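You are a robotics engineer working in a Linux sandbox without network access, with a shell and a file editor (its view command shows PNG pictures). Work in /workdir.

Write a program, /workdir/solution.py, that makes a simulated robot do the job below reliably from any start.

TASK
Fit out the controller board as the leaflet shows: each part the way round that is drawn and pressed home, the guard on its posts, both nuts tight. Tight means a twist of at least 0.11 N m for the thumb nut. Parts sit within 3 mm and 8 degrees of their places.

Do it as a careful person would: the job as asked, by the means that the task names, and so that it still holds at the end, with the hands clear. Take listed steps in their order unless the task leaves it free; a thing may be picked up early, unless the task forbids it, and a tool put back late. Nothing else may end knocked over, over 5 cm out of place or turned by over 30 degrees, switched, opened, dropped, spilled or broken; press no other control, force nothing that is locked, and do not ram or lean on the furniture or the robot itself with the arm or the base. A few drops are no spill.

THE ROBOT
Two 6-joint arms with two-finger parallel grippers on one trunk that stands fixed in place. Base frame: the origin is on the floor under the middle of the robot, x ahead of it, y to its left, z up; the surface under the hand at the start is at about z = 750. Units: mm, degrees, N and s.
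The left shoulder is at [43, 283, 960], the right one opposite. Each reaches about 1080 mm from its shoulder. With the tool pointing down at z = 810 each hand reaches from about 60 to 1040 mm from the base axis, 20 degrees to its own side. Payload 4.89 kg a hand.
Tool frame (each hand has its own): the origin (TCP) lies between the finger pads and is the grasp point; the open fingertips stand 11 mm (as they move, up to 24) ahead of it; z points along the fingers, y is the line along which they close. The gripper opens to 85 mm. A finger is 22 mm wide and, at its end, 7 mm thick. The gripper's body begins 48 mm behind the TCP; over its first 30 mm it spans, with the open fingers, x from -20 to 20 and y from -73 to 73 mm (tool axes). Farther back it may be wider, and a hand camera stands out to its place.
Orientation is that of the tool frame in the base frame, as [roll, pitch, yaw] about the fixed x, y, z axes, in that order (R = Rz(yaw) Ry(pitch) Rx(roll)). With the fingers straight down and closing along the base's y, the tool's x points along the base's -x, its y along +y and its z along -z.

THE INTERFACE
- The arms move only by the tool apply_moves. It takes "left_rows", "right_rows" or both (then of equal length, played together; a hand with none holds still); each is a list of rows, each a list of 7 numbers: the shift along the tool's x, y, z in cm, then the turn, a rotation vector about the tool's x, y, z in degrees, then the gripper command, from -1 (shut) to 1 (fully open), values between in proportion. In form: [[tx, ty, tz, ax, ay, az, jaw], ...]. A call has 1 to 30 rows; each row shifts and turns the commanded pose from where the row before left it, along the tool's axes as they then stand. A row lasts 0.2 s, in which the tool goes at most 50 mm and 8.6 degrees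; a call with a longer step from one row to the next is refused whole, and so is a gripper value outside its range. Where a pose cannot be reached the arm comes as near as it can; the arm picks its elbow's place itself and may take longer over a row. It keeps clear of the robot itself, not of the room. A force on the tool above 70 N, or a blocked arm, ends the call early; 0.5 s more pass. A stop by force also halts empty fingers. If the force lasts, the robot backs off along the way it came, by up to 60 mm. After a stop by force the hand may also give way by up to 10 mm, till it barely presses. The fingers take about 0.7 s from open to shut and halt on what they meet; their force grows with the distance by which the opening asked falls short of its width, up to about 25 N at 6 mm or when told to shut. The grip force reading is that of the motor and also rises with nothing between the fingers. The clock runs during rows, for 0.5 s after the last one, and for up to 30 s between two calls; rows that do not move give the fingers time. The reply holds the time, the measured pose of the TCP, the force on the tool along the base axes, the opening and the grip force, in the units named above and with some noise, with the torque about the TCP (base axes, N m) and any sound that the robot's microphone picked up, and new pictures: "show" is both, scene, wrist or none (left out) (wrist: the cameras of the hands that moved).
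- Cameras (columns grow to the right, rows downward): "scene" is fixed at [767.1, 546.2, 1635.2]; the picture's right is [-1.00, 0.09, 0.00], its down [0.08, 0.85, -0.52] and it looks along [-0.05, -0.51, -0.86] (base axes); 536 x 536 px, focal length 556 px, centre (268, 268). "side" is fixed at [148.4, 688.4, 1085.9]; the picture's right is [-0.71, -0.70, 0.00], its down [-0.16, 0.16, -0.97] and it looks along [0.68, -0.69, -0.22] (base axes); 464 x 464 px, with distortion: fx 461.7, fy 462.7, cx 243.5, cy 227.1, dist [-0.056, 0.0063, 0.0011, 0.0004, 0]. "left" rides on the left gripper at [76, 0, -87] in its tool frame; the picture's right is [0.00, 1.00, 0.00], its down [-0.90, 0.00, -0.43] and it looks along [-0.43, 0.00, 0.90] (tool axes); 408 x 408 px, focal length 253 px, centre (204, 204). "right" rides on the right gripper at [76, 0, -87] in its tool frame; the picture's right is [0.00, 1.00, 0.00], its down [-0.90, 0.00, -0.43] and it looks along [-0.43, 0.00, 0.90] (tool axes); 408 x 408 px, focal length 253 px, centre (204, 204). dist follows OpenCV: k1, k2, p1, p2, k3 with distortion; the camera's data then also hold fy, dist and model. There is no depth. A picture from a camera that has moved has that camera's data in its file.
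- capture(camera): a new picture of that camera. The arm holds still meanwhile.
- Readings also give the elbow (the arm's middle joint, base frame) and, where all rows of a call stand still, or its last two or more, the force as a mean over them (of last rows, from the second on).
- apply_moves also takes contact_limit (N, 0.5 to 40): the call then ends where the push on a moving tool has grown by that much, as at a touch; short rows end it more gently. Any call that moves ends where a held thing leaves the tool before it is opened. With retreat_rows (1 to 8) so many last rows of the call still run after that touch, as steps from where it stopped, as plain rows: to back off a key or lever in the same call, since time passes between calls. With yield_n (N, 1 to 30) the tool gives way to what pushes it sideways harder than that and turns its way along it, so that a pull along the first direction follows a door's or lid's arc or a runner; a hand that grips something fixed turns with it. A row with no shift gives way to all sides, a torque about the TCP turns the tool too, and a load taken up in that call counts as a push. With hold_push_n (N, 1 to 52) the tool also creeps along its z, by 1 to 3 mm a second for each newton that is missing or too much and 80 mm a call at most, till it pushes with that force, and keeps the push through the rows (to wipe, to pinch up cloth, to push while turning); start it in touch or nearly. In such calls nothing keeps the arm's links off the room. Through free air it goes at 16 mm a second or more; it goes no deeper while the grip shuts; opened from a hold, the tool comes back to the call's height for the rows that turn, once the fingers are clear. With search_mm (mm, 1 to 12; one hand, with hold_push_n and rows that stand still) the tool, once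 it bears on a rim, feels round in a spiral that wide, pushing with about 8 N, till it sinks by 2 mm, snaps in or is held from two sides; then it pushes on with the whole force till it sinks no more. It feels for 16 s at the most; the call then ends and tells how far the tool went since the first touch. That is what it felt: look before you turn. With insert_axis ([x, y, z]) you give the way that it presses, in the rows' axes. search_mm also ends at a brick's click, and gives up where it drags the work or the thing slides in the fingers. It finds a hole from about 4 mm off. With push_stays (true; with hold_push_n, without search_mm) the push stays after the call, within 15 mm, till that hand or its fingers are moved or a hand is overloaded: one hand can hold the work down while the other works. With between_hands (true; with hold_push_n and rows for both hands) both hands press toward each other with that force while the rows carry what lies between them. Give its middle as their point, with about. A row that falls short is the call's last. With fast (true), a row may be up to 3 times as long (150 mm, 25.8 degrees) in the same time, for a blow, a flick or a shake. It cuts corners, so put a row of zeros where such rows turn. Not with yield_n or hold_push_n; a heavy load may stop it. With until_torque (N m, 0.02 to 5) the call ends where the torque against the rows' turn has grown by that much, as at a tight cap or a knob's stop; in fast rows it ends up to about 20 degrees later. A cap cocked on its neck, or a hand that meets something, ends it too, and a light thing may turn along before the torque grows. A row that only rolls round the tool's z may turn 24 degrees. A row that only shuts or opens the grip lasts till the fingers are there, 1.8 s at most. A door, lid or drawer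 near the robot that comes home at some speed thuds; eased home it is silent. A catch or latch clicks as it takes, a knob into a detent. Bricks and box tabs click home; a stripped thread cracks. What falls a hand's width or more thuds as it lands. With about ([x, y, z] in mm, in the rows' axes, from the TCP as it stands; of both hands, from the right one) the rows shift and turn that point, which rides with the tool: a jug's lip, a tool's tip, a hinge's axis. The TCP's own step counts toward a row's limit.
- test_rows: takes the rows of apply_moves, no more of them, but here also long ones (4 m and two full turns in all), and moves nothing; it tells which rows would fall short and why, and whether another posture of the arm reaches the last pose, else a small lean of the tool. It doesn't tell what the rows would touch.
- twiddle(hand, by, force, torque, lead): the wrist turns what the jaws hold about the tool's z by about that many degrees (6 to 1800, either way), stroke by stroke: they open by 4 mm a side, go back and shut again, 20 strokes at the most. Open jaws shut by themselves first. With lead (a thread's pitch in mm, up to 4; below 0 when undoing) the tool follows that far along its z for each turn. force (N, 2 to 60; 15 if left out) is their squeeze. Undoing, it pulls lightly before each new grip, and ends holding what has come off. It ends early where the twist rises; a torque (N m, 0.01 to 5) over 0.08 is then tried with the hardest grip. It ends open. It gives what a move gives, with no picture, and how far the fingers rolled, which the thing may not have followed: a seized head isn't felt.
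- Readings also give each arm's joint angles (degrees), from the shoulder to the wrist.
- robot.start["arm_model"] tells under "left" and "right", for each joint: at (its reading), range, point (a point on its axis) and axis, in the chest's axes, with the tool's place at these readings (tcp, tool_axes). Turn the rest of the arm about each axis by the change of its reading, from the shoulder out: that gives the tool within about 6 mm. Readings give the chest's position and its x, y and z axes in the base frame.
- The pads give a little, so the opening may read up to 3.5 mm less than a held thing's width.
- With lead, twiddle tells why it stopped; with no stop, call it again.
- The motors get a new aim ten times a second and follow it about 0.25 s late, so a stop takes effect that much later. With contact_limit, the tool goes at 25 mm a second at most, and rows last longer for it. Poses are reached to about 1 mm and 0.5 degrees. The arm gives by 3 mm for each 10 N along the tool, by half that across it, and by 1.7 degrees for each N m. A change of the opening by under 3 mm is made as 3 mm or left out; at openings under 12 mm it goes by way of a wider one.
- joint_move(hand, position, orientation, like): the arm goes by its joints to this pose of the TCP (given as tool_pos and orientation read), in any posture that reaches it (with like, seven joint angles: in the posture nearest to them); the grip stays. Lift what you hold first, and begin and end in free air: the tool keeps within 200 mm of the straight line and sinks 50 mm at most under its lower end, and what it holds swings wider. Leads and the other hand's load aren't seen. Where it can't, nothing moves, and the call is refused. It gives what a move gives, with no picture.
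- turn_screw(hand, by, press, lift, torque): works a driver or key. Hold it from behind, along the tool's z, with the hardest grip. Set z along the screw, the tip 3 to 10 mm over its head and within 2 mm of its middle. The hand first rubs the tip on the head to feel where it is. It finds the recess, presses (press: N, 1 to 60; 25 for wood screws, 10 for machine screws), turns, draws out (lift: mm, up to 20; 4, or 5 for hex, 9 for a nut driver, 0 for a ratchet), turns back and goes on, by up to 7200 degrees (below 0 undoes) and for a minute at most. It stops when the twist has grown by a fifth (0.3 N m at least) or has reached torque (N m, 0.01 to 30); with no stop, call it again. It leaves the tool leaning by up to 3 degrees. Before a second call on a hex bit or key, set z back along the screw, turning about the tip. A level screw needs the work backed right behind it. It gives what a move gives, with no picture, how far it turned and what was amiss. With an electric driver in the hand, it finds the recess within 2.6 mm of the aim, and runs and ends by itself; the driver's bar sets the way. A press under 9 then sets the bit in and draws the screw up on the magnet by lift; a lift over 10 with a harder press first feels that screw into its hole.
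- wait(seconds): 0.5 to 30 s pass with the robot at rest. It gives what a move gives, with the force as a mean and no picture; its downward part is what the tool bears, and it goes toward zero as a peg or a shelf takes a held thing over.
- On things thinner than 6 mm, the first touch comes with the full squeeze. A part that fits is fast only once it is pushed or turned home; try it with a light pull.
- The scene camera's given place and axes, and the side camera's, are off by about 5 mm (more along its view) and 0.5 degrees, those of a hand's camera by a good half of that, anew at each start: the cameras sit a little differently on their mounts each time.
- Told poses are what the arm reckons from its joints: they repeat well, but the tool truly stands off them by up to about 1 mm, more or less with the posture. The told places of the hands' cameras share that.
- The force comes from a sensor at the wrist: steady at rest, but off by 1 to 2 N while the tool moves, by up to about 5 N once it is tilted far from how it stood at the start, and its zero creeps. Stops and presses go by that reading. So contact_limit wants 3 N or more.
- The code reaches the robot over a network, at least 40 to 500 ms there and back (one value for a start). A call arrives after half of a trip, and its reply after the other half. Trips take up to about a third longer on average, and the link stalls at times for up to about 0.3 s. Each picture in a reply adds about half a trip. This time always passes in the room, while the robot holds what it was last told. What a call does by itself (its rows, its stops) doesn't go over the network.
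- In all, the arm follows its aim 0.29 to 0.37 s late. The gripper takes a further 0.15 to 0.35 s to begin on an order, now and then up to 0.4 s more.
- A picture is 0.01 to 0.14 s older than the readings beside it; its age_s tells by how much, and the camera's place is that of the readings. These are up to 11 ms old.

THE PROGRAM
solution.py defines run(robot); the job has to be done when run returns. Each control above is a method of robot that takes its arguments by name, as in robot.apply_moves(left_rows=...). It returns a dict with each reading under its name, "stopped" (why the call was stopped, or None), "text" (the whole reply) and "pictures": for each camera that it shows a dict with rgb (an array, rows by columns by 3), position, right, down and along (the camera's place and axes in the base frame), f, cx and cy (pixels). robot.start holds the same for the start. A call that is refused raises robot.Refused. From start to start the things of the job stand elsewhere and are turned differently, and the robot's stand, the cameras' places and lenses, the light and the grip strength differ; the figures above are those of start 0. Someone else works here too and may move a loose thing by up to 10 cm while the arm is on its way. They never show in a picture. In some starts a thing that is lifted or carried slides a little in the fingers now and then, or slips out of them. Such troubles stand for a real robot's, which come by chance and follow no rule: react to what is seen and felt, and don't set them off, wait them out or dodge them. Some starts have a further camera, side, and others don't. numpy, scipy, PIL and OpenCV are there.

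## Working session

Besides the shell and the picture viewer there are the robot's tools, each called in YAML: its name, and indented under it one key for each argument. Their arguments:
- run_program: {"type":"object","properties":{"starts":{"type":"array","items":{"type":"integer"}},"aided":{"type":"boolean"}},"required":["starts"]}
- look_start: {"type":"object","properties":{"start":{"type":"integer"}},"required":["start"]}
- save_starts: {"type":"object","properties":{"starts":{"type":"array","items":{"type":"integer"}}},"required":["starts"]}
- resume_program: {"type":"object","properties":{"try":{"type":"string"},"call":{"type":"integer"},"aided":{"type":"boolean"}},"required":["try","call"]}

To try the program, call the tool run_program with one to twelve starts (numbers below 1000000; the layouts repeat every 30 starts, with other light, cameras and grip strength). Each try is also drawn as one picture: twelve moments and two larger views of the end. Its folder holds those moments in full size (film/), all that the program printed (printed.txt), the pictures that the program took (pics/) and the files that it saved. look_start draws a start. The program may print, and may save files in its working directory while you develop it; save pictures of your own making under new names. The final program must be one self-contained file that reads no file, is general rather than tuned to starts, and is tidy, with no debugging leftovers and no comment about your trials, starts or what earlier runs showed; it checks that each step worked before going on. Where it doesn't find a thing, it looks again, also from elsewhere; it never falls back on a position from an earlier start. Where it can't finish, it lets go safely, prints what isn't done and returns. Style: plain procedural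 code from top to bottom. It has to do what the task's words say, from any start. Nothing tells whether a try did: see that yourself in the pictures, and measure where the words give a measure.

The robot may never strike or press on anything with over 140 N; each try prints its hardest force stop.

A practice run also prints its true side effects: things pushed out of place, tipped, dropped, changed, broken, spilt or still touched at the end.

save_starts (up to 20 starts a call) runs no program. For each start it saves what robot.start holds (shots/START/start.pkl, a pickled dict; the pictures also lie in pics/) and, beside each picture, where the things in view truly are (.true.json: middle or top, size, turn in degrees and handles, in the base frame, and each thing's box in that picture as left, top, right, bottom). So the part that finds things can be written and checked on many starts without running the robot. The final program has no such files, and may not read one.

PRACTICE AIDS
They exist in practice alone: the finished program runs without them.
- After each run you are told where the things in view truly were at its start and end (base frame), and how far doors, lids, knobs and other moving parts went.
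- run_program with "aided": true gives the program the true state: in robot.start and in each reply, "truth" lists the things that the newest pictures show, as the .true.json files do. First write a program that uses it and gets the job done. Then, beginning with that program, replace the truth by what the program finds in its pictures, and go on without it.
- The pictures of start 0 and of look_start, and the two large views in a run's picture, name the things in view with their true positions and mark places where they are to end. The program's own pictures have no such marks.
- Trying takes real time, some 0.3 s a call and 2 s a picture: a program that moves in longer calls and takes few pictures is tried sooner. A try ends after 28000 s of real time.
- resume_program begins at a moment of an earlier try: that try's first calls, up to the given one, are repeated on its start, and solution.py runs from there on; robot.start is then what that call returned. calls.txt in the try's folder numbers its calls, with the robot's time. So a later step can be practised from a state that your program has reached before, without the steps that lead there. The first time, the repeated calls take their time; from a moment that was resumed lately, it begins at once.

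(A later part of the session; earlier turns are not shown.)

```bash
cd /workdir; cat dev/p3_vision.py
```

```text
MATERIALS = list(SWATCHES)
M = {name: i for i, name in enumerate(MATERIALS)}
CELLS, CELL_LOW, CELL_STEP = (72, 72, 20), np.array([-2.6, -2.6, 2.63]), np.array([0.0722, 0.0722, 0.15])


def hues(rgb):
    """Colours as two log ratios (red over green, yellow over blue) and log brightness."""
    return np.log(np.asarray(rgb, np.float32) + 14) @ np.float32([[1, 0.577, 1 / 3], [-1, 0.577, 1 / 3], [0, -1.155, 1 / 3]])


def colour_cells(rgb):
    h = hues(rgb)
    h[..., :2] = np.arcsinh(h[..., :2] / 0.35)
    return np.ravel_multi_index(((h - CELL_LOW) / CELL_STEP).astype(int).reshape(-1, 3).T, CELLS, mode="clip").astype(np.int32)


def colour_table():
    """For each colour cell and material: how likely that material looks like this. Light changes saturation more than hue."""
    cells = ((np.indices(CELLS).reshape(3, -1).T + 0.5) * CELL_STEP + CELL_LOW).astype(np.float32)
    cells[:, :2] = 0.35 * np.sinh(cells[:, :2])
    table = np.zeros((len(cells), len(MATERIALS)), np.float32)
    for m, name in enumerate(MATERIALS):
        swatches = hues([list(bytes.fromhex(s)) for s in SWATCHES[name].split()])
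        for s in swatches:
            strength = np.hypot(s[0], s[1])
            spread = np.array([0.026 + 0.13 * strength, 0.026 + 0.016 * strength, 0.2]) * (3, 4, 1.5) ** np.full(3, name == "other")
            off = (cells - s) @ (spin(EZ * np.arctan2(s[1], s[0])) / spread).astype(np.float32)
            table[:, m] += (1 + np.einsum("ij,ij->i", off, off) / 4) ** -3.5 / spread.prod() / len(swatches)
    return table + 0.004 * table.mean(1, keepdims=True) + 1e-3


def solid(items, spacing=1.5):
    """A model made of boxes (x0, x1, y0, y1, z0, z1, material) and upright cylinders (the same, then "round")."""
    spans = np.array([item[:6] for item in items], float).reshape(-1, 3, 2)
    shape = SimpleNamespace(lo=spans.min(2), hi=spans.max(2), material=np.array([M[item[6]] for item in items]),
                            round=np.array([len(item) > 7 for item in items]), spans=spans.reshape(-1, 6))
    shape.middle = (shape.lo.min(0) + shape.hi.max(0)) / 2
    shape.corners = np.stack([np.where(c, shape.hi, shape.lo) for c in np.ndindex(2, 2, 2)], 1)
    points, tangents, owners = [], [], []
    for k, (lo, hi) in enumerate(zip(shape.lo, shape.hi)):
        if shape.round[k]:
            r = (hi[0] - lo[0]) / 2
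            a = np.linspace(0, 2 * np.pi, max(8, int(2 * np.pi * r / spacing)), endpoint=False)
            ring = np.column_stack([np.cos(a), np.sin(a), 0 * a])
            for z in (lo[2], hi[2]):
                points.append(ring * r + [*(lo[:2] + hi[:2]) / 2, z])
                tangents.append(np.cross(EZ, ring))
        else:
            for a in range(3):
                count = min(int((hi[a] - lo[a]) / spacing), 40)
                for u in (lo, hi):
                    for v in (lo, hi):
                        p = np.empty((count, 3))
                        p[:, a] = lo[a] + (np.arange(count) + 1) / (count + 1) * (hi[a] - lo[a])
                        p[:, a - 1], p[:, a - 2] = u[a - 1], v[a - 2]
                        points.append(p)
                        tangents.append(np.tile(np.eye(3)[a], (count, 1)))
        owners += [k] * (sum(map(len, points)) - len(owners))
    points, tangents, owners = np.vstack(points), np.vstack(tangents), np.array(owners)
    shape.hull = np.vstack([points[shape.round[owners]], *shape.corners[~shape.round]])
    shape.radius = np.linalg.norm(shape.hull - shape.middle, axis=1).max()
    crisp = ~np.isin(shape.material[owners], [M["pins"], M["table"], M["pad"]])
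    shape.points, shape.tangents, shape.owners = points[crisp], tangents[crisp], owners[crisp]
    return shape


def pierce(shape, which, o, d):
    """Depth, box and face of the first hit on the chosen boxes, for rays from o along d in the model's frame."""
    step = (1 / np.where(np.abs(d) < 1e-9, 1e-9, d)).T.astype(np.float32)[:, None, :]
    a = (shape.lo[which] - o).T.astype(np.float32)[:, :, None] * step
    b = (shape.hi[which] - o).T.astype(np.float32)[:, :, None] * step
    enter, leave = np.minimum(a, b), np.maximum(a, b)
    for i in np.nonzero(shape.round[which])[0]:
        lo, hi = shape.lo[which[i]], shape.hi[which[i]]
        c, r = ((lo + hi) / 2 - o)[:2], (hi[0] - lo[0]) / 2
        flat = (d[:, :2] ** 2).sum(1) + 1e-12
        mid = d[:, :2] @ c / flat
        half = mid**2 - (c @ c - r * r) / flat
        half = np.where(half > 0, np.sqrt(np.abs(half)), -1)
        enter[:2, i], leave[:2, i] = mid - half, mid + half
    t = enter.max(0)
    t[(t > leave.min(0)) | (t < 0)] = np.inf
    first, each = t.argmin(0), np.arange(len(d))
    return t[first, each], which[first], enter[:, first, each].argmax(0)


def cast(shape, T, origin, rays):
    """Depth, material and face of the first hit of each ray on a model that stands at T (inf, -1, -1: none)."""
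    depth, which, face = pierce(shape, np.arange(len(shape.lo)), (origin - T[:3, 3]) @ T[:3, :3], rays @ T[:3, :3])
    hit = np.isfinite(depth)
    return depth, np.where(hit, shape.material[which], -1), np.where(hit, face, -1)


def fingers(width):
    t, w = tip(width), width / 2
    items = []
    for s in (1, -1):
        items += [(-11.7, 11.7, s * (w - 0.6), s * (w + 7.5), t - 38, t + 0.6, "pad"), (-9, 9, s * (w + 6), s * (w + 14), t - 42, t - 5, "pad"),
                  (-20, 20, s * (w - 2), s * (w + 33), t - 75, t - 37, "pad")]
    return solid(items + [(-20, 20, -76, 76, -100, -48, "pad")], 50)


def make_view(picture, camera, gain=1):
    rgb = np.asarray(picture["rgb"])
    view = SimpleNamespace(rgb=rgb, f=picture["f"], size=rgb.shape[0], camera=camera)
    image = cv2.GaussianBlur(rgb.astype(np.float32), (0, 0), 0.6)
    level = cv2.GaussianBlur(image.max(2), (0, 0), 3)[:, :, None] + 25
    view.gx, view.gy = cv2.Scharr(image, -1, 1, 0) / 32 / level, cv2.Scharr(image, -1, 0, 1) / 32 / level
    view.colour = colour_cells((image + 14) * gain - 14)
    rough = cv2.GaussianBlur(np.sqrt((view.gx**2 + view.gy**2).sum(2)), (0, 0), 1.2)
    view.rough = np.clip((rough - 2 * np.median(rough) - 0.012) / 0.03, 0, 1).ravel()
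    view.depth, view.material = np.full(view.size**2, 1e4, np.float32), np.full(view.size**2, M["other"], np.int8)
    return view


def project(view, points):
    p = (points - view.camera[:3, 3]) @ view.camera[:3, :3]
    return p[..., :2] / np.maximum(p[..., 2:], 1) * view.f + (view.size - 1) / 2


def depth_of(view, points):
    return (points - view.camera[:3, 3]) @ view.camera[:3, 2]


def rays_of(view, pixels):
    flat = (pixels - (view.size - 1) / 2) / view.f
    return np.column_stack([flat, np.ones(len(flat))]) @ view.camera[:3, :3].T


def cell_of(view, pixels):
    """Indices into a flattened picture; what lies outside falls on its border."""
    p = np.clip(np.rint(pixels), 0, view.size - 1).astype(np.int32)
    return p[..., 1] * view.size + p[..., 0]


def paint(view, scene):
    """A copy of the view that also expects these things (model and pose) in its picture."""
    view = changed(view)
    depth, material = view.depth.reshape(view.size, -1).copy(), view.material.reshape(view.size, -1).copy()
    for shape, T in scene:
        corners, o = carry(T, shape.corners), carry(inv(T), view.camera[:3, 3])
        uv, ahead = project(view, corners), depth_of(view, corners)
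        for k in np.nonzero(ahead.max(1) > 1)[0]:
            (u0, v0), (u1, v1) = np.clip([uv[k].min(0), uv[k].max(0) + 2], 0, view.size).astype(int)
            if u0 < u1 and v0 < v1:
                grid = np.mgrid[v0:v1, u0:u1].reshape(2, -1)[::-1].T
                t = pierce(shape, np.array([k]), o, rays_of(view, grid) @ T[:3, :3])[0].reshape(v1 - v0, u1 - u0)
                material[v0:v1, u0:u1][t < depth[v0:v1, u0:u1]] = shape.material[k]
                np.minimum(t, depth[v0:v1, u0:u1], out=depth[v0:v1, u0:u1])
    depth[[0, -1]] = depth[:, [0, -1]] = 0
    view.depth, view.material = depth.ravel(), material.ravel()
    row, likely = view.colour * len(MATERIALS), S.likely.ravel()
    usual = np.max([likely[row + np.roll(view.material, d)] for d in (0, 2, -2, 2 * view.size, -2 * view.size)], 0)
    smooth = sum(cv2.erode((material == M[name]).astype(np.uint8), np.ones((9, 9))) for name in ("mat", "table")).ravel()
    view.usual = np.log(usual * (1 - 0.85 * smooth * view.rough) + 0.07 * S.likeliest[view.colour])
    return view


def evidence(view, cells, material, depth):
    """How much better these pixels fit the given materials than what was expected there (0 where that would be hidden)."""
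    gain = S.log_likely[view.colour[cells], material] - view.usual[cells]
    return gain * (view.depth[cells] > depth - 1.5)


def surface(view, shape, T, pitch):
    """Points of the model that the camera sees, one for each pitch x pitch mm, with their materials."""
    eye, middle = view.camera[:3, 3], carry(T, shape.middle)
    frame = axes(middle - eye, view.camera[:3, 0] + 0.4 * view.camera[:3, 1])
    flat = (carry(T, shape.hull) - eye) @ frame
    flat = flat[:, :2] / np.maximum(flat[:, 2:], 5) * np.linalg.norm(middle - eye) / pitch
    lo, hi = np.floor(flat.min(0)), np.ceil(flat.max(0))
    grid = np.mgrid[lo[0]:hi[0] + 1, lo[1]:hi[1] + 1].reshape(2, -1).T * pitch
    rays = middle - eye + grid @ frame[:, :2].T
    depth, material, _ = cast(shape, T, eye, rays)
    hit = material >= 0
    return eye + rays[hit] * depth[hit, None], material[hit]


def match(views, shape, T, shifts=np.zeros((1, 3)), pitch=1.0):
    """The colour evidence (mm2, mean over the views) for the model at T, for each of the shifts."""
    total, middle = np.zeros(len(shifts)), carry(T, shape.middle)
    for view in views:
        points, material = surface(view, shape, T, pitch)
        moved = project(view, middle + shifts) - project(view, middle)
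        depth = depth_of(view, points) + (shifts @ view.camera[:3, 2])[:, None]
        total += evidence(view, cell_of(view, project(view, points) + moved[:, None]), material, depth).sum(1)
    return total * pitch**2 / len(views)


def outline(view, shape, T):
    """The model's edges that show in a picture: points and tangents in its frame, and the materials on their two sides."""
    eye = view.camera[:3, 3]
    o = carry(inv(T), eye)
    points, tangents, owners = [shape.points], [shape.tangents], [shape.owners]
    for k in np.nonzero(shape.round)[0]:
        lo, hi = shape.lo[k], shape.hi[k]
        c, r = (lo + hi) / 2 * (1, 1, 0), (hi[0] - lo[0]) / 2
        away = o * (1, 1, 0) - c
        if np.linalg.norm(away) > 1.2 * r:
            z = np.arange(lo[2] + 1, hi[2] - 0.5, 1.5)[:, None] * EZ
            for s in (1, -1):
                points.append(c + r * spin(EZ * s * np.arccos(r / np.linalg.norm(away))) @ unit(away) + z)
                tangents.append(np.tile(EZ, (len(z), 1)))
                owners.append(np.full(len(z), k))
    points, tangents, owners = np.vstack(points), np.vstack(tangents), np.concatenate(owners)
    world = carry(T, points)
    uv, depth = project(view, world), depth_of(view, world)
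    along = project(view, carry(T, points + tangents)) - uv
    length = np.linalg.norm(along, axis=1)
    keep = np.nonzero((depth > 25) & (uv.min(1) > 3) & (uv.max(1) < view.size - 4) & (length * depth > 0.3 * view.f)
                      & (view.depth[cell_of(view, uv)] > depth - 1.5))[0]
    normal = along[keep] @ [[0, 1], [-1, 0]] / length[keep, None]
    three = np.vstack([uv[keep] - normal, uv[keep] + normal, uv[keep]])
    hit, material, face = (a.reshape(3, -1).T for a in cast(shape, T, eye, rays_of(view, three)))
    sides = np.where(material < 0, view.material[cell_of(view, three)].reshape(3, -1).T, material)[:, :2]
    good = (hit[:, 2] > depth[keep] - 0.3) & ((material[:, 0] != material[:, 1]) | (face[:, 0] != face[:, 1])) & (sides != M["pad"]).all(1)
    keep = keep[good]
    return SimpleNamespace(points=points[keep], tangents=tangents[keep], owners=owners[keep], sides=sides[good], own=material[good, :2] >= 0)


def profiles(view, shape, T, reach):
    """For each edge point that shows: how its offset (px) changes as the model shifts and turns, the picture's contrast
    along a line across the edge, and how well each spot on that line would do as this edge."""
    C, edges = view.camera, outline(view, shape, T)
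    world = carry(T, edges.points)
    if not len(world):
        return world, world, np.zeros((0, 2 * reach + 5)), np.zeros((0, 2 * reach + 1))
    uv = project(view, world)
    along = project(view, carry(T, edges.points + edges.tangents)) - uv
    normal = along @ [[0, 1], [-1, 0]] / np.linalg.norm(along, axis=1, keepdims=True)
    grid = (uv[:, None] + np.arange(-reach - 2, reach + 3)[None, :, None] * normal[:, None]).astype(np.float32)
    gx, gy = cv2.remap(view.gx, grid, None, cv2.INTER_LINEAR), cv2.remap(view.gy, grid, None, cv2.INTER_LINEAR)
    nx, ny = normal.T.astype(np.float32)[:, :, None, None]
    across = np.sqrt(((gx * nx + gy * ny) ** 2).sum(2))
    sharp = np.maximum(across - 0.7 * np.sqrt(((gy * nx - gx * ny) ** 2).sum(2)) - 0.008, 0)[:, 2:-2]
    peak = (across[:, 2:-2] >= across[:, 1:-3]) & (across[:, 2:-2] > across[:, 3:-1])
    colour = view.colour[cell_of(view, grid)]
    fits = [np.maximum(S.plausible[c, edges.sides[:, i, None]], 0.5 * ~edges.own[:, i, None]) for i, c in enumerate((colour[:, :-4], colour[:, 4:]))]
    local = carry(inv(C), world)
    slope = np.column_stack([normal, -(normal * local[:, :2]).sum(1) / local[:, 2]]) * view.f / local[:, 2:]
    return world, slope @ C[:3, :3].T, across, peak * sharp / (sharp + 0.04) * fits[0] * fits[1]


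def seek(view, shape, T, reach):
    """For each edge point: its place, how its offset changes with the place, the offset to the picture's edge, a weight."""
    whole = int(np.ceil(reach))
    points, slope, across, worth = profiles(view, shape, T, whole)
    best = (worth * np.exp(-0.5 * (np.arange(-whole, whole + 1) / reach * 1.5) ** 2)).argmax(1)
    each = np.arange(len(points))
    a, b, c = (across[each, best + k] for k in (1, 2, 3))
    offset = best - whole + np.clip(0.5 * (a - c) / np.minimum(a - 2 * b + c, -1e-6), -0.5, 0.5)
    return points, slope, offset, worth[each, best] / (1 + (offset / reach * 2.5) ** 2) ** 2


def vote(views, shape, T, shifts, reach=14):
    """T moved by that one of the shifts which lays the most of the model's edges on edges in the pictures."""
    total = -0.01 * np.linalg.norm(shifts, axis=1)
    for view in views:
        points, slope, _, worth = profiles(view, shape, T, reach)
        worth = np.pad(worth, ((0, 0), (2, 2)))
        worth = np.maximum(worth, 0.55 * (np.roll(worth, 1, 1) + np.roll(worth, -1, 1)))
        total += np.take_along_axis(worth, np.clip(np.rint(slope @ shifts.T).astype(int) + reach + 2, 0, 2 * reach + 4), 1).sum(0)
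    return shifted(T, shifts[total.argmax()])


def nudged(T, centre, step):
    """T moved by step[:3] and turned about centre by step[3:] (base axes)."""
    R = spin(step[3:])
    return pose(centre + step[:3] - R @ centre, R) @ T


def stiffness(R, shifts, turns):
    """What holds a fit to its start, from how far (mm, degrees) it may stray along and about these axes."""
    both = np.kron(np.eye(2), R)
    return both @ np.diag(np.r_[shifts, np.radians(turns)] ** -2.0) @ both.T


def refine(views, shape, T, reaches=(6, 5, 4, 3, 2.5, 2, 1.5), stiff=np.diag([0.02] * 3 + [3.0] * 3)):
    """Fits the model's edges to the pictures; stiff holds it to where it began. Gives the pose and the share of edges met."""
    start, share = T, 0.0
    for reach in reaches:
        centre = carry(T, shape.middle)
        away = np.r_[centre - carry(start, shape.middle), rotvec(T[:3, :3] @ start[:3, :3].T)]
        A, b, weights = stiff.copy(), -stiff @ away, []
        for view in views:
            points, slope, offset, weight = seek(view, shape, T, reach)
            J = np.hstack([slope, np.cross(points - centre, slope)])
            A, b = A + J.T @ (J * weight[:, None]), b + J.T @ (weight * offset)
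            weights.append(weight)
        T = nudged(T, centre, np.linalg.solve(A + np.diag([0.3] * 3 + [40] * 3), b))
        share = np.concatenate(weights).sum() / (sum(map(len, weights)) + 10)
    return T, share


def lattice(reach, step, directions=np.eye(3)[:2]):
    ticks = np.arange(-reach, reach + step / 2, step)
    return np.stack(np.meshgrid(*[ticks] * len(directions)), -1).reshape(-1, len(directions)) @ directions


def calibrate(hand, views, K):
    """Fits the seat of a hand's camera and the kit's place together, from several pictures of the board."""
    A, b = np.diag([0.002, 0.002, 0.05, 0.03, 0.03, 0.03]), np.zeros(6)
    for view in views:
        C = view.camera[:3, :3]
        across = axes(K[:3, 3] - view.camera[:3, 3], C[:, 0])[:, :2].T
        shifts = lattice(36, 3, across)
        J = np.hstack([across, -across @ C])
        A, b = A + J.T @ J, b + J.T @ across @ shifts[match([view], S.board, K, shifts, 3.5).argmax()]
    step = np.linalg.solve(A, b)
    K, S.mount[hand] = shifted(K, step[:3]), S.mount[hand] @ pose(step[3:])
    stiff = np.diag([0.001, 0.001, 0.001, 3e7, 3e7, 10, 0.1, 0.1, 0.1, 3e4, 3e4, 3e4])
    for reach in (10, 9, 8, 7, 6, 5, 4, 4, 3, 3, 2, 2, 1.5):
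        off = inv(S.told_mount) @ S.mount[hand]
        A, b = stiff.copy(), -stiff @ np.r_[0, 0, 0, rotvec(K[:3, :3])[:2], 0, off[:3, 3], rotvec(off[:3, :3])]
        shares = []
        for view in views:
            C = view.camera = view.tool @ S.mount[hand]
            points, slope, offset, weight = seek(view, S.kit, K, reach)
            J = np.hstack([slope, np.cross(points - K[:3, 3], slope), -slope @ C[:3, :3], -np.cross(points - C[:3, 3], slope) @ C[:3, :3]])
            A, b = A + J.T @ (J * weight[:, None]), b + J.T @ (weight * offset)
            shares.append(weight.sum() / (len(weight) + 10))
        step = np.linalg.solve(A, b) * (1.5 if reach > 2 else 1)
        K, S.mount[hand] = nudged(K, K[:3, 3], step[:6]), S.mount[hand] @ pose(step[6:9], spin(step[9:]))
    return K, np.array(shares)


def white_balance(views):
    """A camera's colour gains: the sockets and holders are a neutral grey."""
    grey = np.vstack([view.rgb[cv2.erode((view.material.reshape(view.size, -1) == M["black"]).astype(np.uint8), np.ones((5, 5))) > 0] for view in views])
    levels = np.log(grey + 14.0)
    return np.exp(np.clip(np.median(levels.mean(1, keepdims=True) - levels, 0), -0.15, 0.15)).astype(np.float32)


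def find_kit(view):
    """The kit's rough pose from an overview: where the green board lies on its mat, under any colour cast. None if it does not show."""
    x, y = np.mgrid[300:1200:4, -600:700:4]
    cells = cell_of(view, project(view, np.stack([x, y, 0 * x + MAT_HEIGHT + 6], -1)))
    best = (150, None)
    for tint in np.arange(-0.15, 0.16, 0.075):
        tinted = paint(changed(view, colour=colour_cells((view.rgb + 14.0) * np.exp([tint, 0, -tint]) - 14)), [])
        signs = [np.maximum(evidence(tinted, cells, M[name], 2), -0.5).astype(np.float32) for name in ("pcb", "mat")]
        for yaw in range(-30, 31, 3):
            local = np.moveaxis(np.mgrid[-360:361:4, -360:361:4], 0, -1) @ turn(EZ, yaw)[:2, :2]
            board = (np.abs(local) < (65, 110)).all(2)
            mat = (np.abs(local + (20, 0)) < (100, 323)).all(2) & ~board
            score = sum(cv2.filter2D(sign, -1, mask.astype(np.float32), borderType=cv2.BORDER_CONSTANT)
                        for sign, mask in zip(signs, (0.1 * board, 0.04 * mat)))
            i = score.argmax()
            if score.flat[i] > best[0]:
                best = (score.flat[i], pose([x.flat[i], y.flat[i], MAT_HEIGHT], turn(EZ, yaw)))
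    return best[1]


def shows(view, points):
    """Whether these places are in the picture and clear of the fingers."""
    cells = cell_of(view, project(view, points))
    return (view.depth[cells] > 0) & (view.material[cells] != M["pad"])


def resting_turns(kind):
    """The ways that a part can lie on a flat surface."""
    if kind in ROUND:
        return [axes(EZ, EX), axes(-EZ, EX)] + [turn(EZ, yaw) @ turn(EY, tilt) for tilt in (30, 90) for yaw in range(0, 360, 30)]
    if kind == "guard":
        return [turn(EZ, yaw) for yaw in range(0, 180, 6)]
    ups = [up for up in UPS[kind] if kind not in SYMMETRIC or up[0] + up[1] >= 0]
    return [turn(EZ, yaw) @ axes(up, (0.6, 0.7, 0.5)).T for up in ups for yaw in range(0, 360, 20)]


def levelled(kind, T):
    """The pose turned about the part's middle so that it rests on its nearest face."""
    up = min((T[:3, :3] @ unit(up) for up in UPS[kind]), key=lambda up: angle(up, EZ))
    return nudged(T, carry(T, S.shape[kind].middle), np.r_[0, 0, 0, unit(np.cross(up, EZ) + 1e-12) * np.radians(angle(up, EZ))])


def ground(places):
    """The height of the kit under these places."""
    top = np.mean(places, 0) + 5000 * EZ
    rays = places - top
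    return top[2] + np.minimum(cast(S.kit, S.K, top, rays)[0], 1.01) * rays[:, 2]


def climb(views, shape, T):
    """Turns and shifts the model by ever smaller steps for as long as its colours fit better."""
    best = -np.inf
    for swing, step in ((14, 2.0), (7, 1.0)):
        shifts = lattice(step, step, np.eye(3))
        for _ in range(4):
            tries = [nudged(T, carry(T, shape.middle), np.r_[0, 0, 0, axis * np.radians(swing)]) for axis in (0 * EX, EX, -EX, EY, -EY, EZ, -EZ)]
            scores = np.array([match(views, shape, U, shifts, shape.radius / 10) for U in tries])
            i, j = np.unravel_index(scores.argmax(), scores.shape)
            if scores[i, j] <= best:
                break
            best, T = scores[i, j], shifted(tries[i], shifts[j])
        best = -np.inf
    return T


def sunk(kind, T):
    """How deep a part at T would reach into the table, the mat or the board."""
    x, y, z = carry(inv(S.K) @ T, S.shape[kind].hull).T
    floor = -4 + 4 * ((np.abs(x + 20) < 96) & (np.abs(y) < 314)) + 12.6 * ((np.abs(x) < 62) & (np.abs(y) < 107))
    return (floor - z).max()


def rate(views, kind, T, share):
    """A fit: colours and edges together, about 1 for a part that is really there."""
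    colour = match(views, S.shape[kind], T)[0] / USUAL_EVIDENCE[kind]
    score = np.sqrt(max(colour + 0.1, 0.001) * share / 0.4) * np.interp(sunk(kind, T), [3, 6], [1, 0.6])
    return SimpleNamespace(kind=kind, T=T, share=share, colour=colour, score=score)


def polish(views, kind, T):
    """Fits a part freely from near T."""
    shape = S.shape[kind]
    T = refine(views, shape, T, (6, 5, 4))[0]
    return rate(views, kind, *refine(views, shape, vote(views, shape, T, lattice(3, 0.75, np.eye(3))), (3, 2.5, 2, 1.5)))


def wrong_way_round(views, kind, T):
    """Whether a part whose body looks alike from both ends fits better when given half a turn."""
    shape, shifts = S.shape[kind], lattice(1, 1, np.eye(3))
    if kind not in ("relay", "processor"):
        return False
    return match(views, shape, T @ HALF_TURN, shifts, 0.5).max() > match(views, shape, T, shifts, 0.5).max()


def best_starts(views, kind, poses, shifts, count):
    """Those of the poses, each at its best shift, whose colours fit best and that differ from each other."""
    shape, tries, chosen = S.shape[kind], [], []
    for T in poses:
        scores = match(views[:3], shape, T, shifts, shape.radius / 8)
        tries.append((scores.max(), shifted(T, shifts[scores.argmax()])))
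    for _, T in sorted(tries, key=lambda entry: -entry[0]):
        if len(chosen) < count and all(apart(kind, T, U) > 35 for U in chosen):
            chosen.append(T)
    return [climb(views[:3], shape, T) for T in chosen]


def search(views, kind, place, reach=9, guesses=()):
    """The best fit of a part that lies about at this place. In doubt it is taken to rest on a face, and to be upright."""
    shape = S.shape[kind]
    floor = ground(place + lattice(8, 8))
    low = max(floor.min(), S.K[2, 3]) + 8 * (kind == "guard")
    shifts = np.vstack([lattice(reach, 3) + z * EZ for z in np.arange(-3, max(6, min(floor.max() - low, 12)), 4)])
    poses = [pose([*(place - R @ shape.middle)[:2], low - (shape.hull @ R[2]).min()], R) for R in resting_turns(kind)]
    fits = [polish(views, kind, T) for T in [*guesses, *best_starts(views, kind, poses, shifts, 5)]]
    T = max(fits, key=lambda fit: fit.score).T
    if kind not in SYMMETRIC:
        fits.append(polish(views, kind, nudged(T, carry(T, shape.middle), np.r_[0, 0, 0, T[:3, 0 if kind in ROUND else 2] * np.pi])))
    best = max(fits, key=lambda fit: fit.score * (1 + 0.04 * fit.T[2, 2] * (kind in ROUND)))
    if wrong_way_round(views, kind, best.T):
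        best = rate(views, kind, *refine(views, shape, best.T @ HALF_TURN, (2.5, 2, 1.5)))
    flat = rate(views, kind, *refine(views, shape, levelled(kind, best.T), (3, 2.5, 2, 1.5), stiffness(np.eye(3), (7, 7, 7), (0.03, 0.03, 30))))
    return flat if flat.score > 0.95 * best.score else best


def apart(kind, T, U):
    """The angle between two poses of a part, leaving out turns that make no difference to it."""
    if kind in ROUND:
        return angle(T[:3, 2], U[:3, 2])
    return min(np.degrees(np.linalg.norm(rotvec(T[:3, :3].T @ U[:3, :3] @ turn(EZ, a)))) for a in (0, 180)[:1 + (kind in SYMMETRIC)])


def nearest_views(views, place):
    seen = [view for view in views if shows(view, place + lattice(8, 8)).mean() > 0.5]
    return sorted(seen, key=lambda view: np.linalg.norm(view.camera[:3, 3] - place))[:4]


def likely_places(views, kind, count):
    """Places where the colours of this kind of part gather and nothing known explains them."""
    x, y = np.mgrid[AREA[0]:AREA[1]:2, AREA[2]:AREA[3]:2]
    plane = carry(S.K, np.stack([x, y, 8.0 + 8 * (kind == "guard") + 13 * ((np.abs(x) < 65) & (np.abs(y) < 110))], -1))
    mixed = S.log_likely[:, S.shape[kind].material[0]]
    total, count_seen = np.zeros(x.shape, np.float32), np.full(x.shape, 0.3, np.float32)
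    for view in views:
        cells, seen = cell_of(view, project(view, plane)), shows(view, plane)
        total += seen * np.maximum(mixed[view.colour[cells]] - view.usual[cells], 0)
        count_seen += seen
    heat = cv2.GaussianBlur(total / count_seen, (0, 0), S.shape[kind].radius / (3.5 if kind == "guard" else 5))
    places = []
    while len(places) < count and heat.max() > 0.03:
        i = heat.argmax()
        places.append(plane.reshape(-1, 3)[i])
        heat[np.hypot(x - x.flat[i], y - y.flat[i]) < S.shape[kind].radius * 1.1] = -9
    return places


def detect(views, wanted):
    """Finds the wanted parts (a list of kinds) in these views, the surest first."""
    wanted, found = list(wanted), []
    for bar, extra, kinds in ((0.5, 0, ["guard"]), (0.7, 0, PARTS), (0.55, 1, PARTS), (0.35, 3, PARTS)):
        fits = []
        for kind in [kind for kind in kinds if kind in wanted]:
            holders = [carry(S.K, [x, y, 15]) for x, y, *_ in HOLDERS.get(kind, ()) if extra]
            for place in likely_places(views, kind, wanted.count(kind) + extra) + holders:
                near = nearest_views(views, place)
                if near:
                    fits.append(search(near, kind, place, 15 if kind == "guard" else 9))
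        fresh = []
        for fit in sorted(fits, key=lambda fit: -fit.score):
            if fit.score > bar and fit.kind in wanted and not any(overlap(fit, other) for other in found + fresh):
                wanted.remove(fit.kind)
                fresh.append(fit)
        found += fresh
        if not wanted:
            break
        views = [paint(view, [(S.shape[fit.kind], fit.T) for fit in fresh]) for view in views]
    return found


def boxes_of(part):
    return blocks(S.shape[part.kind].spans, part.T)


def middle_of(part):
    return carry(part.T, S.shape[part.kind].middle)


def overlap(a, b):
    return gaps(boxes_of(a), boxes_of(b)).min() < (-6 if a.kind in ROUND or b.kind in ROUND else -2.5)


def prepare():
    S.likely = colour_table()
    S.likeliest = S.likely.max(1)
    S.log_likely = np.log(S.likely + 0.04 * S.likeliest[:, None])
    S.plausible = 0.15 + 0.85 * S.likely / (S.likely + 0.015 * S.likeliest[:, None])
    S.shape = {kind: solid(items) for kind, items in PARTS.items()}
    S.board, S.bench, S.kit = solid(BOARD, 2), solid(BENCH, 4), solid(BENCH + BOARD, 3)
    S.leaflet = solid([(0, 200, -280, 170, -10, 330, "pad")], 200)
```

```bash
cd /workdir; cat dev/p5_find.py dev/p6_plan.py
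```

```text
def camera_pose(picture):
    return pose(picture["position"], np.column_stack([picture[name] for name in ("right", "down", "along")]))


def start(robot):
    S.robot, S.last, S.parts, S.K, S.snaps, S.lost = robot, robot.start, [], None, 0, True
    S.jaw, S.held = dict.fromkeys(HANDS, 85.0), dict.fromkeys(HANDS)
    S.told_mount = inv(tool("left")) @ camera_pose(S.last["pictures"]["left"])
    S.mount, S.gain = dict.fromkeys(HANDS, S.told_mount), dict.fromkeys(HANDS, 1)
    prepare()


def locate_kit():
    """Finds the kit in the overview, or from above with a hand's camera."""
    picture = S.last["pictures"]["scene"]
    S.K = find_kit(make_view(picture, camera_pose(picture)))
    for hand in HANDS:
        if S.K is None:
            slide(hand, pose([680, SIDE[hand] * 120, 1100], DOWN), 45, show="wrist")
            S.K = find_kit(snap(hand))
            slide(hand, pose([550, SIDE[hand] * 400, 1050], DOWN), 45)
    if S.K is None:
        raise Setback("the board was not found")


def calibrate_hand(hand):
    """Looks at the board from all round, to learn how this hand's camera sits and just where the kit is."""
    rest(OTHER[hand])
    for height in (95, 120, 145):
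        poses = []
        for yaw, x, y, tilt in ((140, 0, 40, 0), (75, 0, 20, 0), (20, 0, 0, 25), (0, -30, 0, 0), (-75, 0, -20, 0), (-140, 0, -40, 0)):
            place = carry(S.K, [x, y, 0])
            poses.append(viewpoint(hand, pose(place + height * EZ, S.K[:3, :3] @ turn(EZ, yaw) @ turn(EY, -tilt) @ DOWN), place)[1])
        views = look(hand, poses)
        S.K, shares = calibrate(hand, views, S.K)
        note("calibrated", hand, S.K[:3, 3], (inv(S.told_mount) @ S.mount[hand])[:3, 3], shares)
        if np.median(shares) > 0.2:
            S.gain[hand] = white_balance([with_kit(view) for view in views])
            note("gain", S.gain[hand])
            return
        S.mount[hand] = S.told_mount
    raise Setback(f"the {hand} camera does not make out the board")


def follow_kit(views, place, shape):
    """Brings the pose of the kit, and of all that lies on it, into line with what these views show round a place."""
    held = [(S.shape[part.kind], tool(hand) @ part.in_hand) for hand, part in S.held.items() if part]
    views = [paint(with_kit(view, lying()), held) for view in views]
    stiff, local = stiffness(np.eye(3), (3, 3, 1), (0.02, 0.02, 0.15)), carry(inv(S.K), place)
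    for reach, bar in ((4, 0.18), (12, 0.26)):
        voted = vote(views, shape, S.K, np.vstack([lattice(reach, 0.8) + z * EZ for z in range(-2, 3)]), 3 * reach + 2)
        near, far = refine(views, shape, S.K, (5, 4, 3, 2.5, 2, 1.5), stiff), refine(views, shape, voted, (3, 2.5, 2, 1.5), stiff)
        K, share = far if far[1] > 1.1 * near[1] else near
        if share < 0.24 or np.linalg.norm(carry(K, local) - place) > 1.5: note("kit", carry(K, local) - place, np.degrees(rotvec(K[:3, :3] @ S.K[:3, :3].T)), round(share, 2))
        if share > bar:
            level = turn(EZ, np.degrees(rotvec(K[:3, :3])[2]))
            K = pose(carry(K, local) - level @ local, level)
            for part in lying():
                part.T = K @ inv(S.K) @ part.T
            S.K = K
            return True
    return False


def survey(thorough):
    """Flies over the kit and finds all parts that are not yet fitted. A thorough survey goes further out, and lower."""
    S.tag = "survey"
    views = []
    for hand in HANDS:
        rest(OTHER[hand])
        move(hand, jaw=85)
        rows = range(-440, 481, 57) if thorough else range(-340, 381, 80)
        places = [carry(S.K, [(-90, 30)[i % 2] if thorough else -35, y, 0]) for i, y in enumerate(rows)]
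        places = [place for place in places if (place[1] > 20) == (hand == "left")][::SIDE[hand]]
        offset = [-30, 0, 165 if thorough else 200]
        views += look(hand, [viewpoint(hand, camera_over(hand, place, -90 * SIDE[hand], offset), place)[1] for place in places])
    S.parts, S.lost = [part for part in S.parts if part.fitted], False
    follow_kit(sorted(views, key=lambda view: np.linalg.norm((view.camera - S.K)[:3, 3]))[:3], S.K[:3, 3], S.kit)
    wanted = list(ORDER)
    for part in S.parts:
        wanted.remove(part.kind)
    for part in detect([with_kit(view, S.parts) for view in views], wanted):
        part.fitted, part.tries = False, 0
        S.parts.append(part)
    note("surveyed", "missing", len(ORDER) - len(S.parts), [(part.kind, middle_of(part).round().tolist(), round(float(part.score), 2)) for part in S.parts if not part.fitted])
    save_state("state" if len(wanted) == len(ORDER) else "later")


def inspect(part):
    """Measures from close by how a loose part lies, and its neighbours with it."""
    S.tag = "inspect " + part.kind
    place, options = middle_of(part), []
    hand = "left" if place[1] > 20 else "right"
    rest(OTHER[hand], place)
    S.jaw[hand] = 85
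    for yaw, cost in ((-90 * SIDE[hand], 0), (0, 5), (90 * SIDE[hand], 10), (150, 15), (-150, 15)):
        if not options or min(option[0] for option in options) > cost + 15:
            spots = [viewpoint(hand, camera_over(hand, place, yaw, offset), place) for offset in ((-10, 50, 122), (-10, -50, 122), (-85, 0, 122))]
            options.append((cost + sum(spot[0] for spot in spots), [spot[1] for spot in spots]))
    views = look(hand, min(options, key=lambda option: option[0])[1])
    if len(views) < 2:
        raise Setback(f"the {part.kind} cannot be seen from close by")
    follow_kit(views, place, S.kit)
    for other in lying(part):
        if not other.fitted and np.linalg.norm(middle_of(other) - place) < 60 + S.shape[other.kind].radius:
            fit = polish([with_kit(view, lying(other)) for view in views], other.kind, other.T)
            if fit.score > 0.55:
                other.T = fit.T
    views = [with_kit(view, lying(part)) for view in views]
    fit = search(views, part.kind, middle_of(part), guesses=[part.T])
    if fit.score < 0.65:
        fit = max([fit] + [search(views, part.kind, place) for place in likely_places(views, part.kind, 2)], key=lambda fit: fit.score)
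    note("inspect", part.kind, hand, middle_of(fit), "moved", middle_of(fit) - middle_of(part), round(apart(part.kind, fit.T, part.T), 1), "tilt", round(angle(fit.T[:3, 2], EZ), 1), "score", round(fit.score, 2), round(fit.share, 2), truth_near(middle_of(fit)))
    remember(views, fit)
    if fit.score < 0.45:
        forget(part)
        raise Setback(f"the {part.kind} is not where it was")
    part.T = fit.T


def forget(part):
    S.parts, S.lost = [other for other in S.parts if other is not part], True


def glance(view, part, T, shifts, give):
    """The part's fit in one view, near T: across the line of sight it is free, along it and in its turns it gives but little."""
    shape = S.shape[part.kind]
    sight = axes(carry(T, shape.middle) - view.camera[:3, 3], view.tool[:3, 1])
    view = with_kit(view, lying(part))
    U = vote([view], shape, T, shifts @ sight.T)
    fit = rate([view], part.kind, *refine([view], shape, U, (3, 2.5, 2, 1.5), stiffness(sight, (2, 2, 0.1), (give, 0.2, 0.2))))
    fit.off = np.linalg.norm(middle_of(fit) - carry(T, shape.middle))
    note("glance", part.kind, (middle_of(fit) - carry(T, shape.middle)) @ view.tool[:3, :3], round(apart(part.kind, fit.T, T), 1), "score", round(fit.score, 2), round(fit.share, 2))
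    remember([view], fit)
    return fit
def least_gap(boxes, poses, obstacles):
    """For each pose of the boxes, how near they come to the obstacles (up to 8 mm)."""
    if not len(poses) or not len(obstacles):
        return np.full(len(poses), 8.0)
    return np.concatenate([np.minimum(gaps(spread(boxes, chunk).reshape(-1, 15), obstacles, 8).reshape(len(chunk), -1).min(1), 8)
                           for chunk in np.array_split(poses, len(poses) // 200 + 1)])


def jaws_gap(ways, frame, obstacles, extra):
    """The same for the hand at each of these grips on a part, with its fingers anywhere between shut on it and so much wider."""
    out, widths = np.zeros(len(ways)), np.array([way.width for way in ways])
    for width in np.unique(widths):
        poses = frame @ np.array([way.grip for way in ways if way.width == width])
        out[widths == width] = least_gap(blocks(hand_spans(width + extra, width)), poses, obstacles)
    return out


@functools.cache
def grips(kind):
    """All ways to hold a part: the tool's pose in the part's frame, the width between the fingers and a cost."""
    ways = []
    for axis, spans, cost in PINCHES[kind]:
        spans, y = np.reshape(spans, (3, 2)), np.eye(3)[axis]
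        centre, width = spans.mean(1), np.ptp(spans[axis])
        face = np.stack(np.meshgrid(*[[0] if a == axis else np.linspace(*spans[a], 13) - centre[a] for a in range(3)]), -1).reshape(-1, 3)
        for z in [turn(y, a) @ np.eye(3)[axis - 1] for a in range(0, 360, 15)]:
            x = np.cross(y, z)
            for depth in [d for d in (3.5, 4, 4.5, 5.2, 6, 7, 8.5, 10, 12, 15, 19) if d < np.ptp(face @ z) + 6]:
                end = (face @ z).min() + depth
                for offset in (0,) if kind in ROUND and abs(z[2]) > 0.9 else np.arange(-20, 21, 2):
                    side, ahead = 11 - np.abs(face @ x - offset), end - face @ z
                    inside = np.minimum(np.minimum(side, ahead), 0.7 * (side + ahead - 3))
                    if inside.max() > 3.4:
                        lever = np.sqrt(face[inside > 0].var(0).sum())
                        total = cost + 20 / (min(inside.max(), 8) - 1) + 10 / (lever + 0.5) + 0.1 * abs(offset)
                        ways += [SimpleNamespace(grip=pose(centre + offset * x + (end - tip(width)) * z, axes(z, s * x)), width=width, rough=False, cost=total)
                                 for s in (1, -1)]
    free = jaws_gap([changed(way, width=way.width + 0.8) for way in ways], np.eye(4), blocks(S.shape[kind].spans), 0) > 0.2
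    return [way for way, ok in zip(ways, free) if ok]


def pinches(part):
    """Ways to pinch a part from above at any angle. It may turn as the fingers shut, so they serve only to move it."""
    shape, ways = S.shape[part.kind], []
    for R in [turn(EZ, yaw) @ turn(EY, lean) @ DOWN for yaw in range(0, 360, 10) for lean in (0, 20, -20, 35, -35)]:
        x, y, z = ((carry(part.T, np.vstack([shape.points, shape.hull])) - middle_of(part)) @ R).T
        for end in z.min() + np.array([4, 4.6, 6, 8, 11]):
            for offset in (0, 5, -5, 9, -9):
                inside = np.minimum(11 - np.abs(x - offset), end - z)
                met = inside > -0.5
                sides = [met & (s * y > (s * y[met]).max(initial=0) - 0.8) & (inside > 2.4) for s in (1, -1)]
                if sides[0].any() and sides[1].any():
                    width, spots = np.ptp(y[met]), [x[side] for side in sides]
                    skew = np.abs(spots[0][:, None] - spots[1]).min() / width
                    if skew < 0.6:
                        G = pose(middle_of(part) + R @ [offset, y[met].min() + width / 2, end - tip(width)], R)
                        hold = min(inside[side].max() for side in sides)
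                        ways.append(SimpleNamespace(grip=inv(part.T) @ G, width=np.ceil(width), rough=True,
                                                    cost=6 + 10 * skew + 20 / min(hold, 8) + abs(offset) / 4))
    return ways


def cheapest(ways, count=None):
    return sorted([way for way in ways if way.cost < np.inf], key=lambda way: way.cost)[:count]


def slant(T):
    """How far a tool leans from pointing straight down."""
    return math.degrees(math.acos(max(-1, min(-T[2, 2], 1))))


def nearby(boxes, place, radius=150):
    return boxes[gaps(blocks([np.repeat(place, 2) + [-1, 1] * 3]), boxes, 0)[0] < radius]


def strain(hand, T, away=30, elbow=16):
    """A cost for how awkward a pose is for the arm, also so far back along the tool; infinite beyond its reach."""
    if not (reachable(hand, T, elbow) and reachable(hand, backed(T, away), elbow - 4)):
        return np.inf
    q = joints(hand, T)
    return max(0, 35 - q[2]) / 12 + abs(q[5]) / 150 + max(0, abs(q[5]) - 150) / 8 + max(0, abs(q[4] - 90) - 55) / 8


def picks(part, grips, gap, obstacles):
    """Those of the grips with which a hand can take a part from where it lies, with so much room round the fingers. The best first."""
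    out, obstacles = [], nearby(obstacles, middle_of(part))
    for spun in range(0, 90, 15) if part.kind in ROUND else (0,):
        spun = pose(R=turn(EZ, spun))
        T = part.T @ spun
        ways = [way for way in grips if slant(T @ way.grip) < 50]
        for extra, cost in ((10, 0), (6.5, 1), (3.5, 3)):
            left = jaws_gap(ways, T, obstacles, extra)
            out += [changed(way, spun=spun, extra=extra, cost=way.cost + cost + slant(T @ way.grip) / 20 + 1.5 / (free - gap + 0.8))
                    for way, free in zip(ways, left) if free > gap]
            ways = [way for way, free in zip(ways, left) if free <= gap]
    return cheapest(changed(way, hand=hand, cost=way.cost + strain(hand, part.T @ way.spun @ way.grip))
                    for way in cheapest(out, 900) for hand in HANDS)


def any_pick(part, obstacles):
    """The best way to take a part only to lay it down elsewhere. None if the fingers have no room."""
    ways, tilt = grips(part.kind), angle(part.T[:3, 2], EZ)
    if part.kind in ROUND and tilt > 60:
        ways = [way for way in ways if slant(way.grip) < tilt - 35]
    elif part.kind not in ROUND + ("guard",):
        ways = ways + pinches(part)
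    for gap in (0.6, -0.2):
        for way in picks(part, ways, gap, obstacles):
            return way
    return None


def standing_out(boxes, height):
    return boxes[boxes[:, 2] + np.abs(boxes[:, 12:] * boxes[:, 3:6]).sum(1) > height]


def shoves(part):
    """Ways to push a part towards free room with the shut fingertips: the tool's first pose and the direction. The best first."""
    place, hull, ways = middle_of(part), carry(part.T, S.shape[part.kind].hull), []
    obstacles = nearby(room(part), place)
    walls = np.vstack([standing_out(obstacles, hull[:, 2].min() + 2), blocks([(-300, -155, -700, 700, -4, 30)], S.K)])
    face = np.array([(x, y, tip(0)) for x in (-11, 11) for y in (-7, 7)])
    for heading in range(0, 360, 15):
        ahead = turn(EZ, heading) @ EX
        aside, starts = cross(ahead, EZ), []
        free = least_gap(boxes_of(part), np.array([pose(far * ahead + EZ) for far in (0, 3, 7, 12, 18)]), walls)
        for R in [turn(aside, lean) @ turn(EZ, heading + yaw) @ DOWN for lean in (0, 25, -25) for yaw in range(0, 360, 90)]:
            for height in (place[2] - 1, hull[:, 2].max() - 2.5):
                back = ((hull - place) @ ahead).min() - (face @ R.T @ ahead).max() - 2
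                starts += [pose([*(place + back * ahead + off * aside)[:2], height - (face @ R[2]).min()], R)
                           for off in (0, 7, -7)]
        fingers = blocks(hand_spans(1, 0))
        room_left = np.min([least_gap(fingers, np.array(starts), boxes_of(part)) + 0.5]
                           + [least_gap(fingers, pose(far * ahead) @ np.array(starts), obstacles) for far in (0, 6, 12)], 0)
        cost = 3 * max(0, free[0] - free.min()) - free[-1]
        ways += [SimpleNamespace(hand=hand, T=T, ahead=ahead, cost=cost + 2 / gap + 0.3 * (i % 3 > 0) + slant(T) / 20 + strain(hand, T))
                 for i, (T, gap) in enumerate(zip(starts, room_left)) if gap > 0.5 for hand in HANDS]
    return cheapest(ways)


def next_place(kind):
    return PLACES[kind][sum(part.fitted and part.kind == kind for part in S.parts)]


def seats(part, ways, spare=0):
    """Those of the grips with which a hand can set a part into its next place, each with the part's pose on the kit."""
    kind, place, out = part.kind, next_place(part.kind), []
    obstacles = nearby(room(part), carry(S.K, place))
    ways = [changed(way, aside=np.linalg.norm(carry(way.grip, 20 * EZ)[:2])) for way in ways
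            if slant(way.grip) < (1 if kind == "nut" else 31) + 3 * spare]
    ways = [way for way in ways if way.aside < 13 + spare]
    for spun in range(0, 360, 30) if kind in ROUND else (0, 180) if kind in SYMMETRIC else (0,):
        local = pose(place, turn(EZ, spun))
        T = S.K @ local
        full, part_way = [jaws_gap(ways, shifted(T, rise * EZ), obstacles, 8) > 0.9 - 0.3 * spare for rise in (0, 1.5 + spare / 2)]
        out += [changed(way, hand=hand, local=local, cost=way.cost + 3 * (not whole) + slant(way.grip) / 5 + way.aside / 2.5
                        + strain(hand, T @ way.grip, 15, (10 if kind == "nut" else 18) - spare))
                for way, whole, ok in zip(ways, full, part_way) if ok for hand in HANDS]
    return cheapest(out)


def meeting(kind, giver, A, B, width):
    """The part's pose for both hands to be at it (at A and B in its frame), low over the kit and at ease. None if there is none."""
    across, down = A[:3, 2] - B[:3, 2], A[:3, 2] + B[:3, 2]
    opposed = np.linalg.norm(down) < 0.9
    frame = axes(across, down if np.linalg.norm(down) > 0.1 else A[:3, 0])
    boxes = np.vstack([blocks(hand_spans(width + 12, width), A), blocks(hand_spans(85, 5), B), blocks(hand_spans(85, 5), backed(B, 30))])
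    tries = [(abs(yaw) / 40 + abs(roll) / (90 if opposed else 20) + height / 25 + abs(S.K[1, 3] + y) / 200, yaw, roll, height, y)
             for yaw in range(-60, 61, 15) for roll in (range(-180, 180, 30) if opposed else (0, -20, 20))
             for height in (55, 80, 120) for y in (-160, 160)]
    best, obstacles = (np.inf, None), room()
    for cost, yaw, roll, height, y in sorted(tries):
        if cost < best[0]:
            R = turn(EZ, yaw) @ turn(EY, roll) @ axes(-SIDE[giver] * EY, -EZ) @ frame.T
            T = pose(carry(S.K, [-35, y, height]) - R @ S.shape[kind].middle, R)
            cost += 2 * strain(giver, T @ A, 45, 25) + 2 * strain(OTHER[giver], T @ B, 45, 25)
            if cost < best[0] and least_gap(boxes, T[None], obstacles)[0] > 7.9:
                best = cost, T
    return best[1]


def sample(ways, count):
    """So many different ones of these grips: the best, and ever fewer of the others."""
    ways = cheapest({(way.hand, way.grip.tobytes()): way for way in cheapest(ways)[::-1]}.values())
    spare = max(0, len(ways) - count)
    return [ways[i + int(spare * (i / count) ** 3)] for i in range(min(count, len(ways)))]


def pair_costs(gives, takes, gap):
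    """What each grip to give costs together with each grip to take; infinite where the hands have no room beside each other."""
    costs = np.full((len(gives), len(takes)), np.inf)
    for j, take in enumerate(takes):
        fit = [i for i, give in enumerate(gives) if give.hand != take.hand and -0.55 < give.grip[:3, 2] @ take.grip[:3, 2] < 0.4]
        room_left = jaws_gap([gives[i] for i in fit], np.eye(4), blocks(hand_spans(take.width + 9, take.width), take.grip), 8)
        costs[fit, j] = [gives[i].cost + take.cost + 3 / free if free > gap else np.inf for i, free in zip(fit, room_left)]
    return costs


def takeover(part, gives, gap, changes):
    """The best pair of grips to give and to take a part, for it to be seated after at most so many changes of hands. None if there is none."""
    gives = sample(gives, 700)
    takes = sample(seats(part, grips(part.kind)), 260 if len(gives) > 1 else 1500)
    for change in range(changes):
        if change:
            sideways = sample([changed(way, hand=hand) for way in grips(part.kind) if abs(way.grip[2, 2]) < 0.55 for hand in HANDS], 1400)
            onward = pair_costs(sideways, sample(takes, 200), 1.5).min(1, initial=np.inf)
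            takes = sample([changed(way, cost=cost) for way, cost in zip(sideways, onward)], 260 if len(gives) > 1 else 1500)
        costs = pair_costs(gives, takes, gap)
        for i, j in zip(*np.unravel_index(costs.argsort(None)[[*range(min(costs.size, 8)), *range(8, min(costs.size, 200), 16)]], costs.shape)):
            if costs[i, j] < np.inf and meeting(part.kind, gives[i].hand, gives[i].grip, takes[j].grip, gives[i].width) is not None:
                return gives[i], takes[j]
    return None


def whole_way(part, changes):
    """The best pick from which a part gets into its place, with one hand or by changing hands. None if there is none."""
    ways = picks(part, grips(part.kind), 0.7, room(part))
    costs = {(way.hand, way.grip.tobytes()): way.cost for way in seats(part, grips(part.kind))[::-1]}
    for way in cheapest([changed(way, cost=way.cost + costs.get((way.hand, way.grip.tobytes()), np.inf)) for way in ways], 1):
        return way
    pair = takeover(part, ways, 1.2, changes) if ways and costs else None
    return pair and pair[0]


def free_spots(part):
    """Places to lay a part down with room round them, the best first. The guard rests on its rack or across two holders."""
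    if part.kind == "guard":
        loose = np.vstack([boxes_of(other) for other in lying(part) if not other.fitted] + [blocks(S.board.spans[:1], S.K)])
        free = gaps(blocks([box(x, y, 166, 30, 0, 20) for x, y, _ in GUARD_RESTS], S.K), loose, 80).min(1)
        return [carry(S.K, GUARD_RESTS[i]) for i in np.argsort(-free) if free[i] > 1]
    spots = carry(S.K, np.mgrid[-100:41:10, -300:301:10, 0:1].reshape(3, -1).T)
    obstacles = standing_out(room(part), S.K[2, 3] + 1)
    posts = spread(blocks([(-0.1, 0.1, -0.1, 0.1, 2, 38)]), np.array([pose(spot) for spot in spots]))[:, 0]
    free = np.minimum(gaps(posts, obstacles, 50).min(1) - S.shape[part.kind].radius, 22)
    order = np.argsort(np.abs(spots[:, 1]) / 40 + spots[:, 0] / 30 - free)
    return [spots[i] for i in order if free[i] > 0]


def rests(hand, choice):
    """Ways to lay the held part down with room for the fingers: its pose and the tool's. The choice varies its turn. The best first."""
    part = S.held[hand]
    shape, obstacles, ways = S.shape[part.kind], room(), []
    hanging = pose(R=DOWN) @ part.in_hand
    flat, tilt = levelled(part.kind, hanging)[:3, :3], angle(hanging[:3, 2], EZ)
    if part.kind in ROUND and 55 < tilt < 145:
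        flat = turn(cross(hanging[:3, 2], EZ), tilt - 90) @ hanging[:3, :3]
    yaws = 90 - np.degrees(np.arctan2(flat[1, 0], flat[0, 0])) + np.array([0, 180]) if part.kind == "guard" else range(0, 360, 30)
    for rank, spot in enumerate(free_spots(part)[:60]):
        for yaw in yaws:
            R = S.K[:3, :3] @ turn(EZ, yaw) @ flat
            T = pose([*(spot - R @ shape.middle)[:2], spot[2] - (shape.hull @ R[2]).min()], R)
            G = T @ inv(part.in_hand)
            cost = rank * (4 if part.kind == "guard" else 0.1) + strain(hand, G, 45) + abs((yaw - 120 * choice + 180) % 360 - 180) / 60
            ways.append(SimpleNamespace(T=T, G=G, cost=cost))
    ways, fingers = cheapest(ways), blocks(hand_spans(part.width + 8, part.width))
    for rise in (3, 6, 10, 15) if ways else ():
        free = least_gap(fingers, np.array([shifted(way.G, rise * EZ) for way in ways]), obstacles)
        if free.max() > 1.5:
            return [way for way, gap in zip(ways, free) if gap > 1.5]
    return []
```

```bash
cd /workdir; ls; ls start0/pics; ls tries 2>/dev/null | tail; ls /tmp/*.png | head -50
```

```text
dev
log.txt
pics
runs
shots
solution.py
start0
000_left.json
000_left.png
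000_right.json
000_right.png
000_scene.json
000_scene.png
000_side.json
000_side.pngls: cannot access '/tmp/*.png': No such file or directory
```

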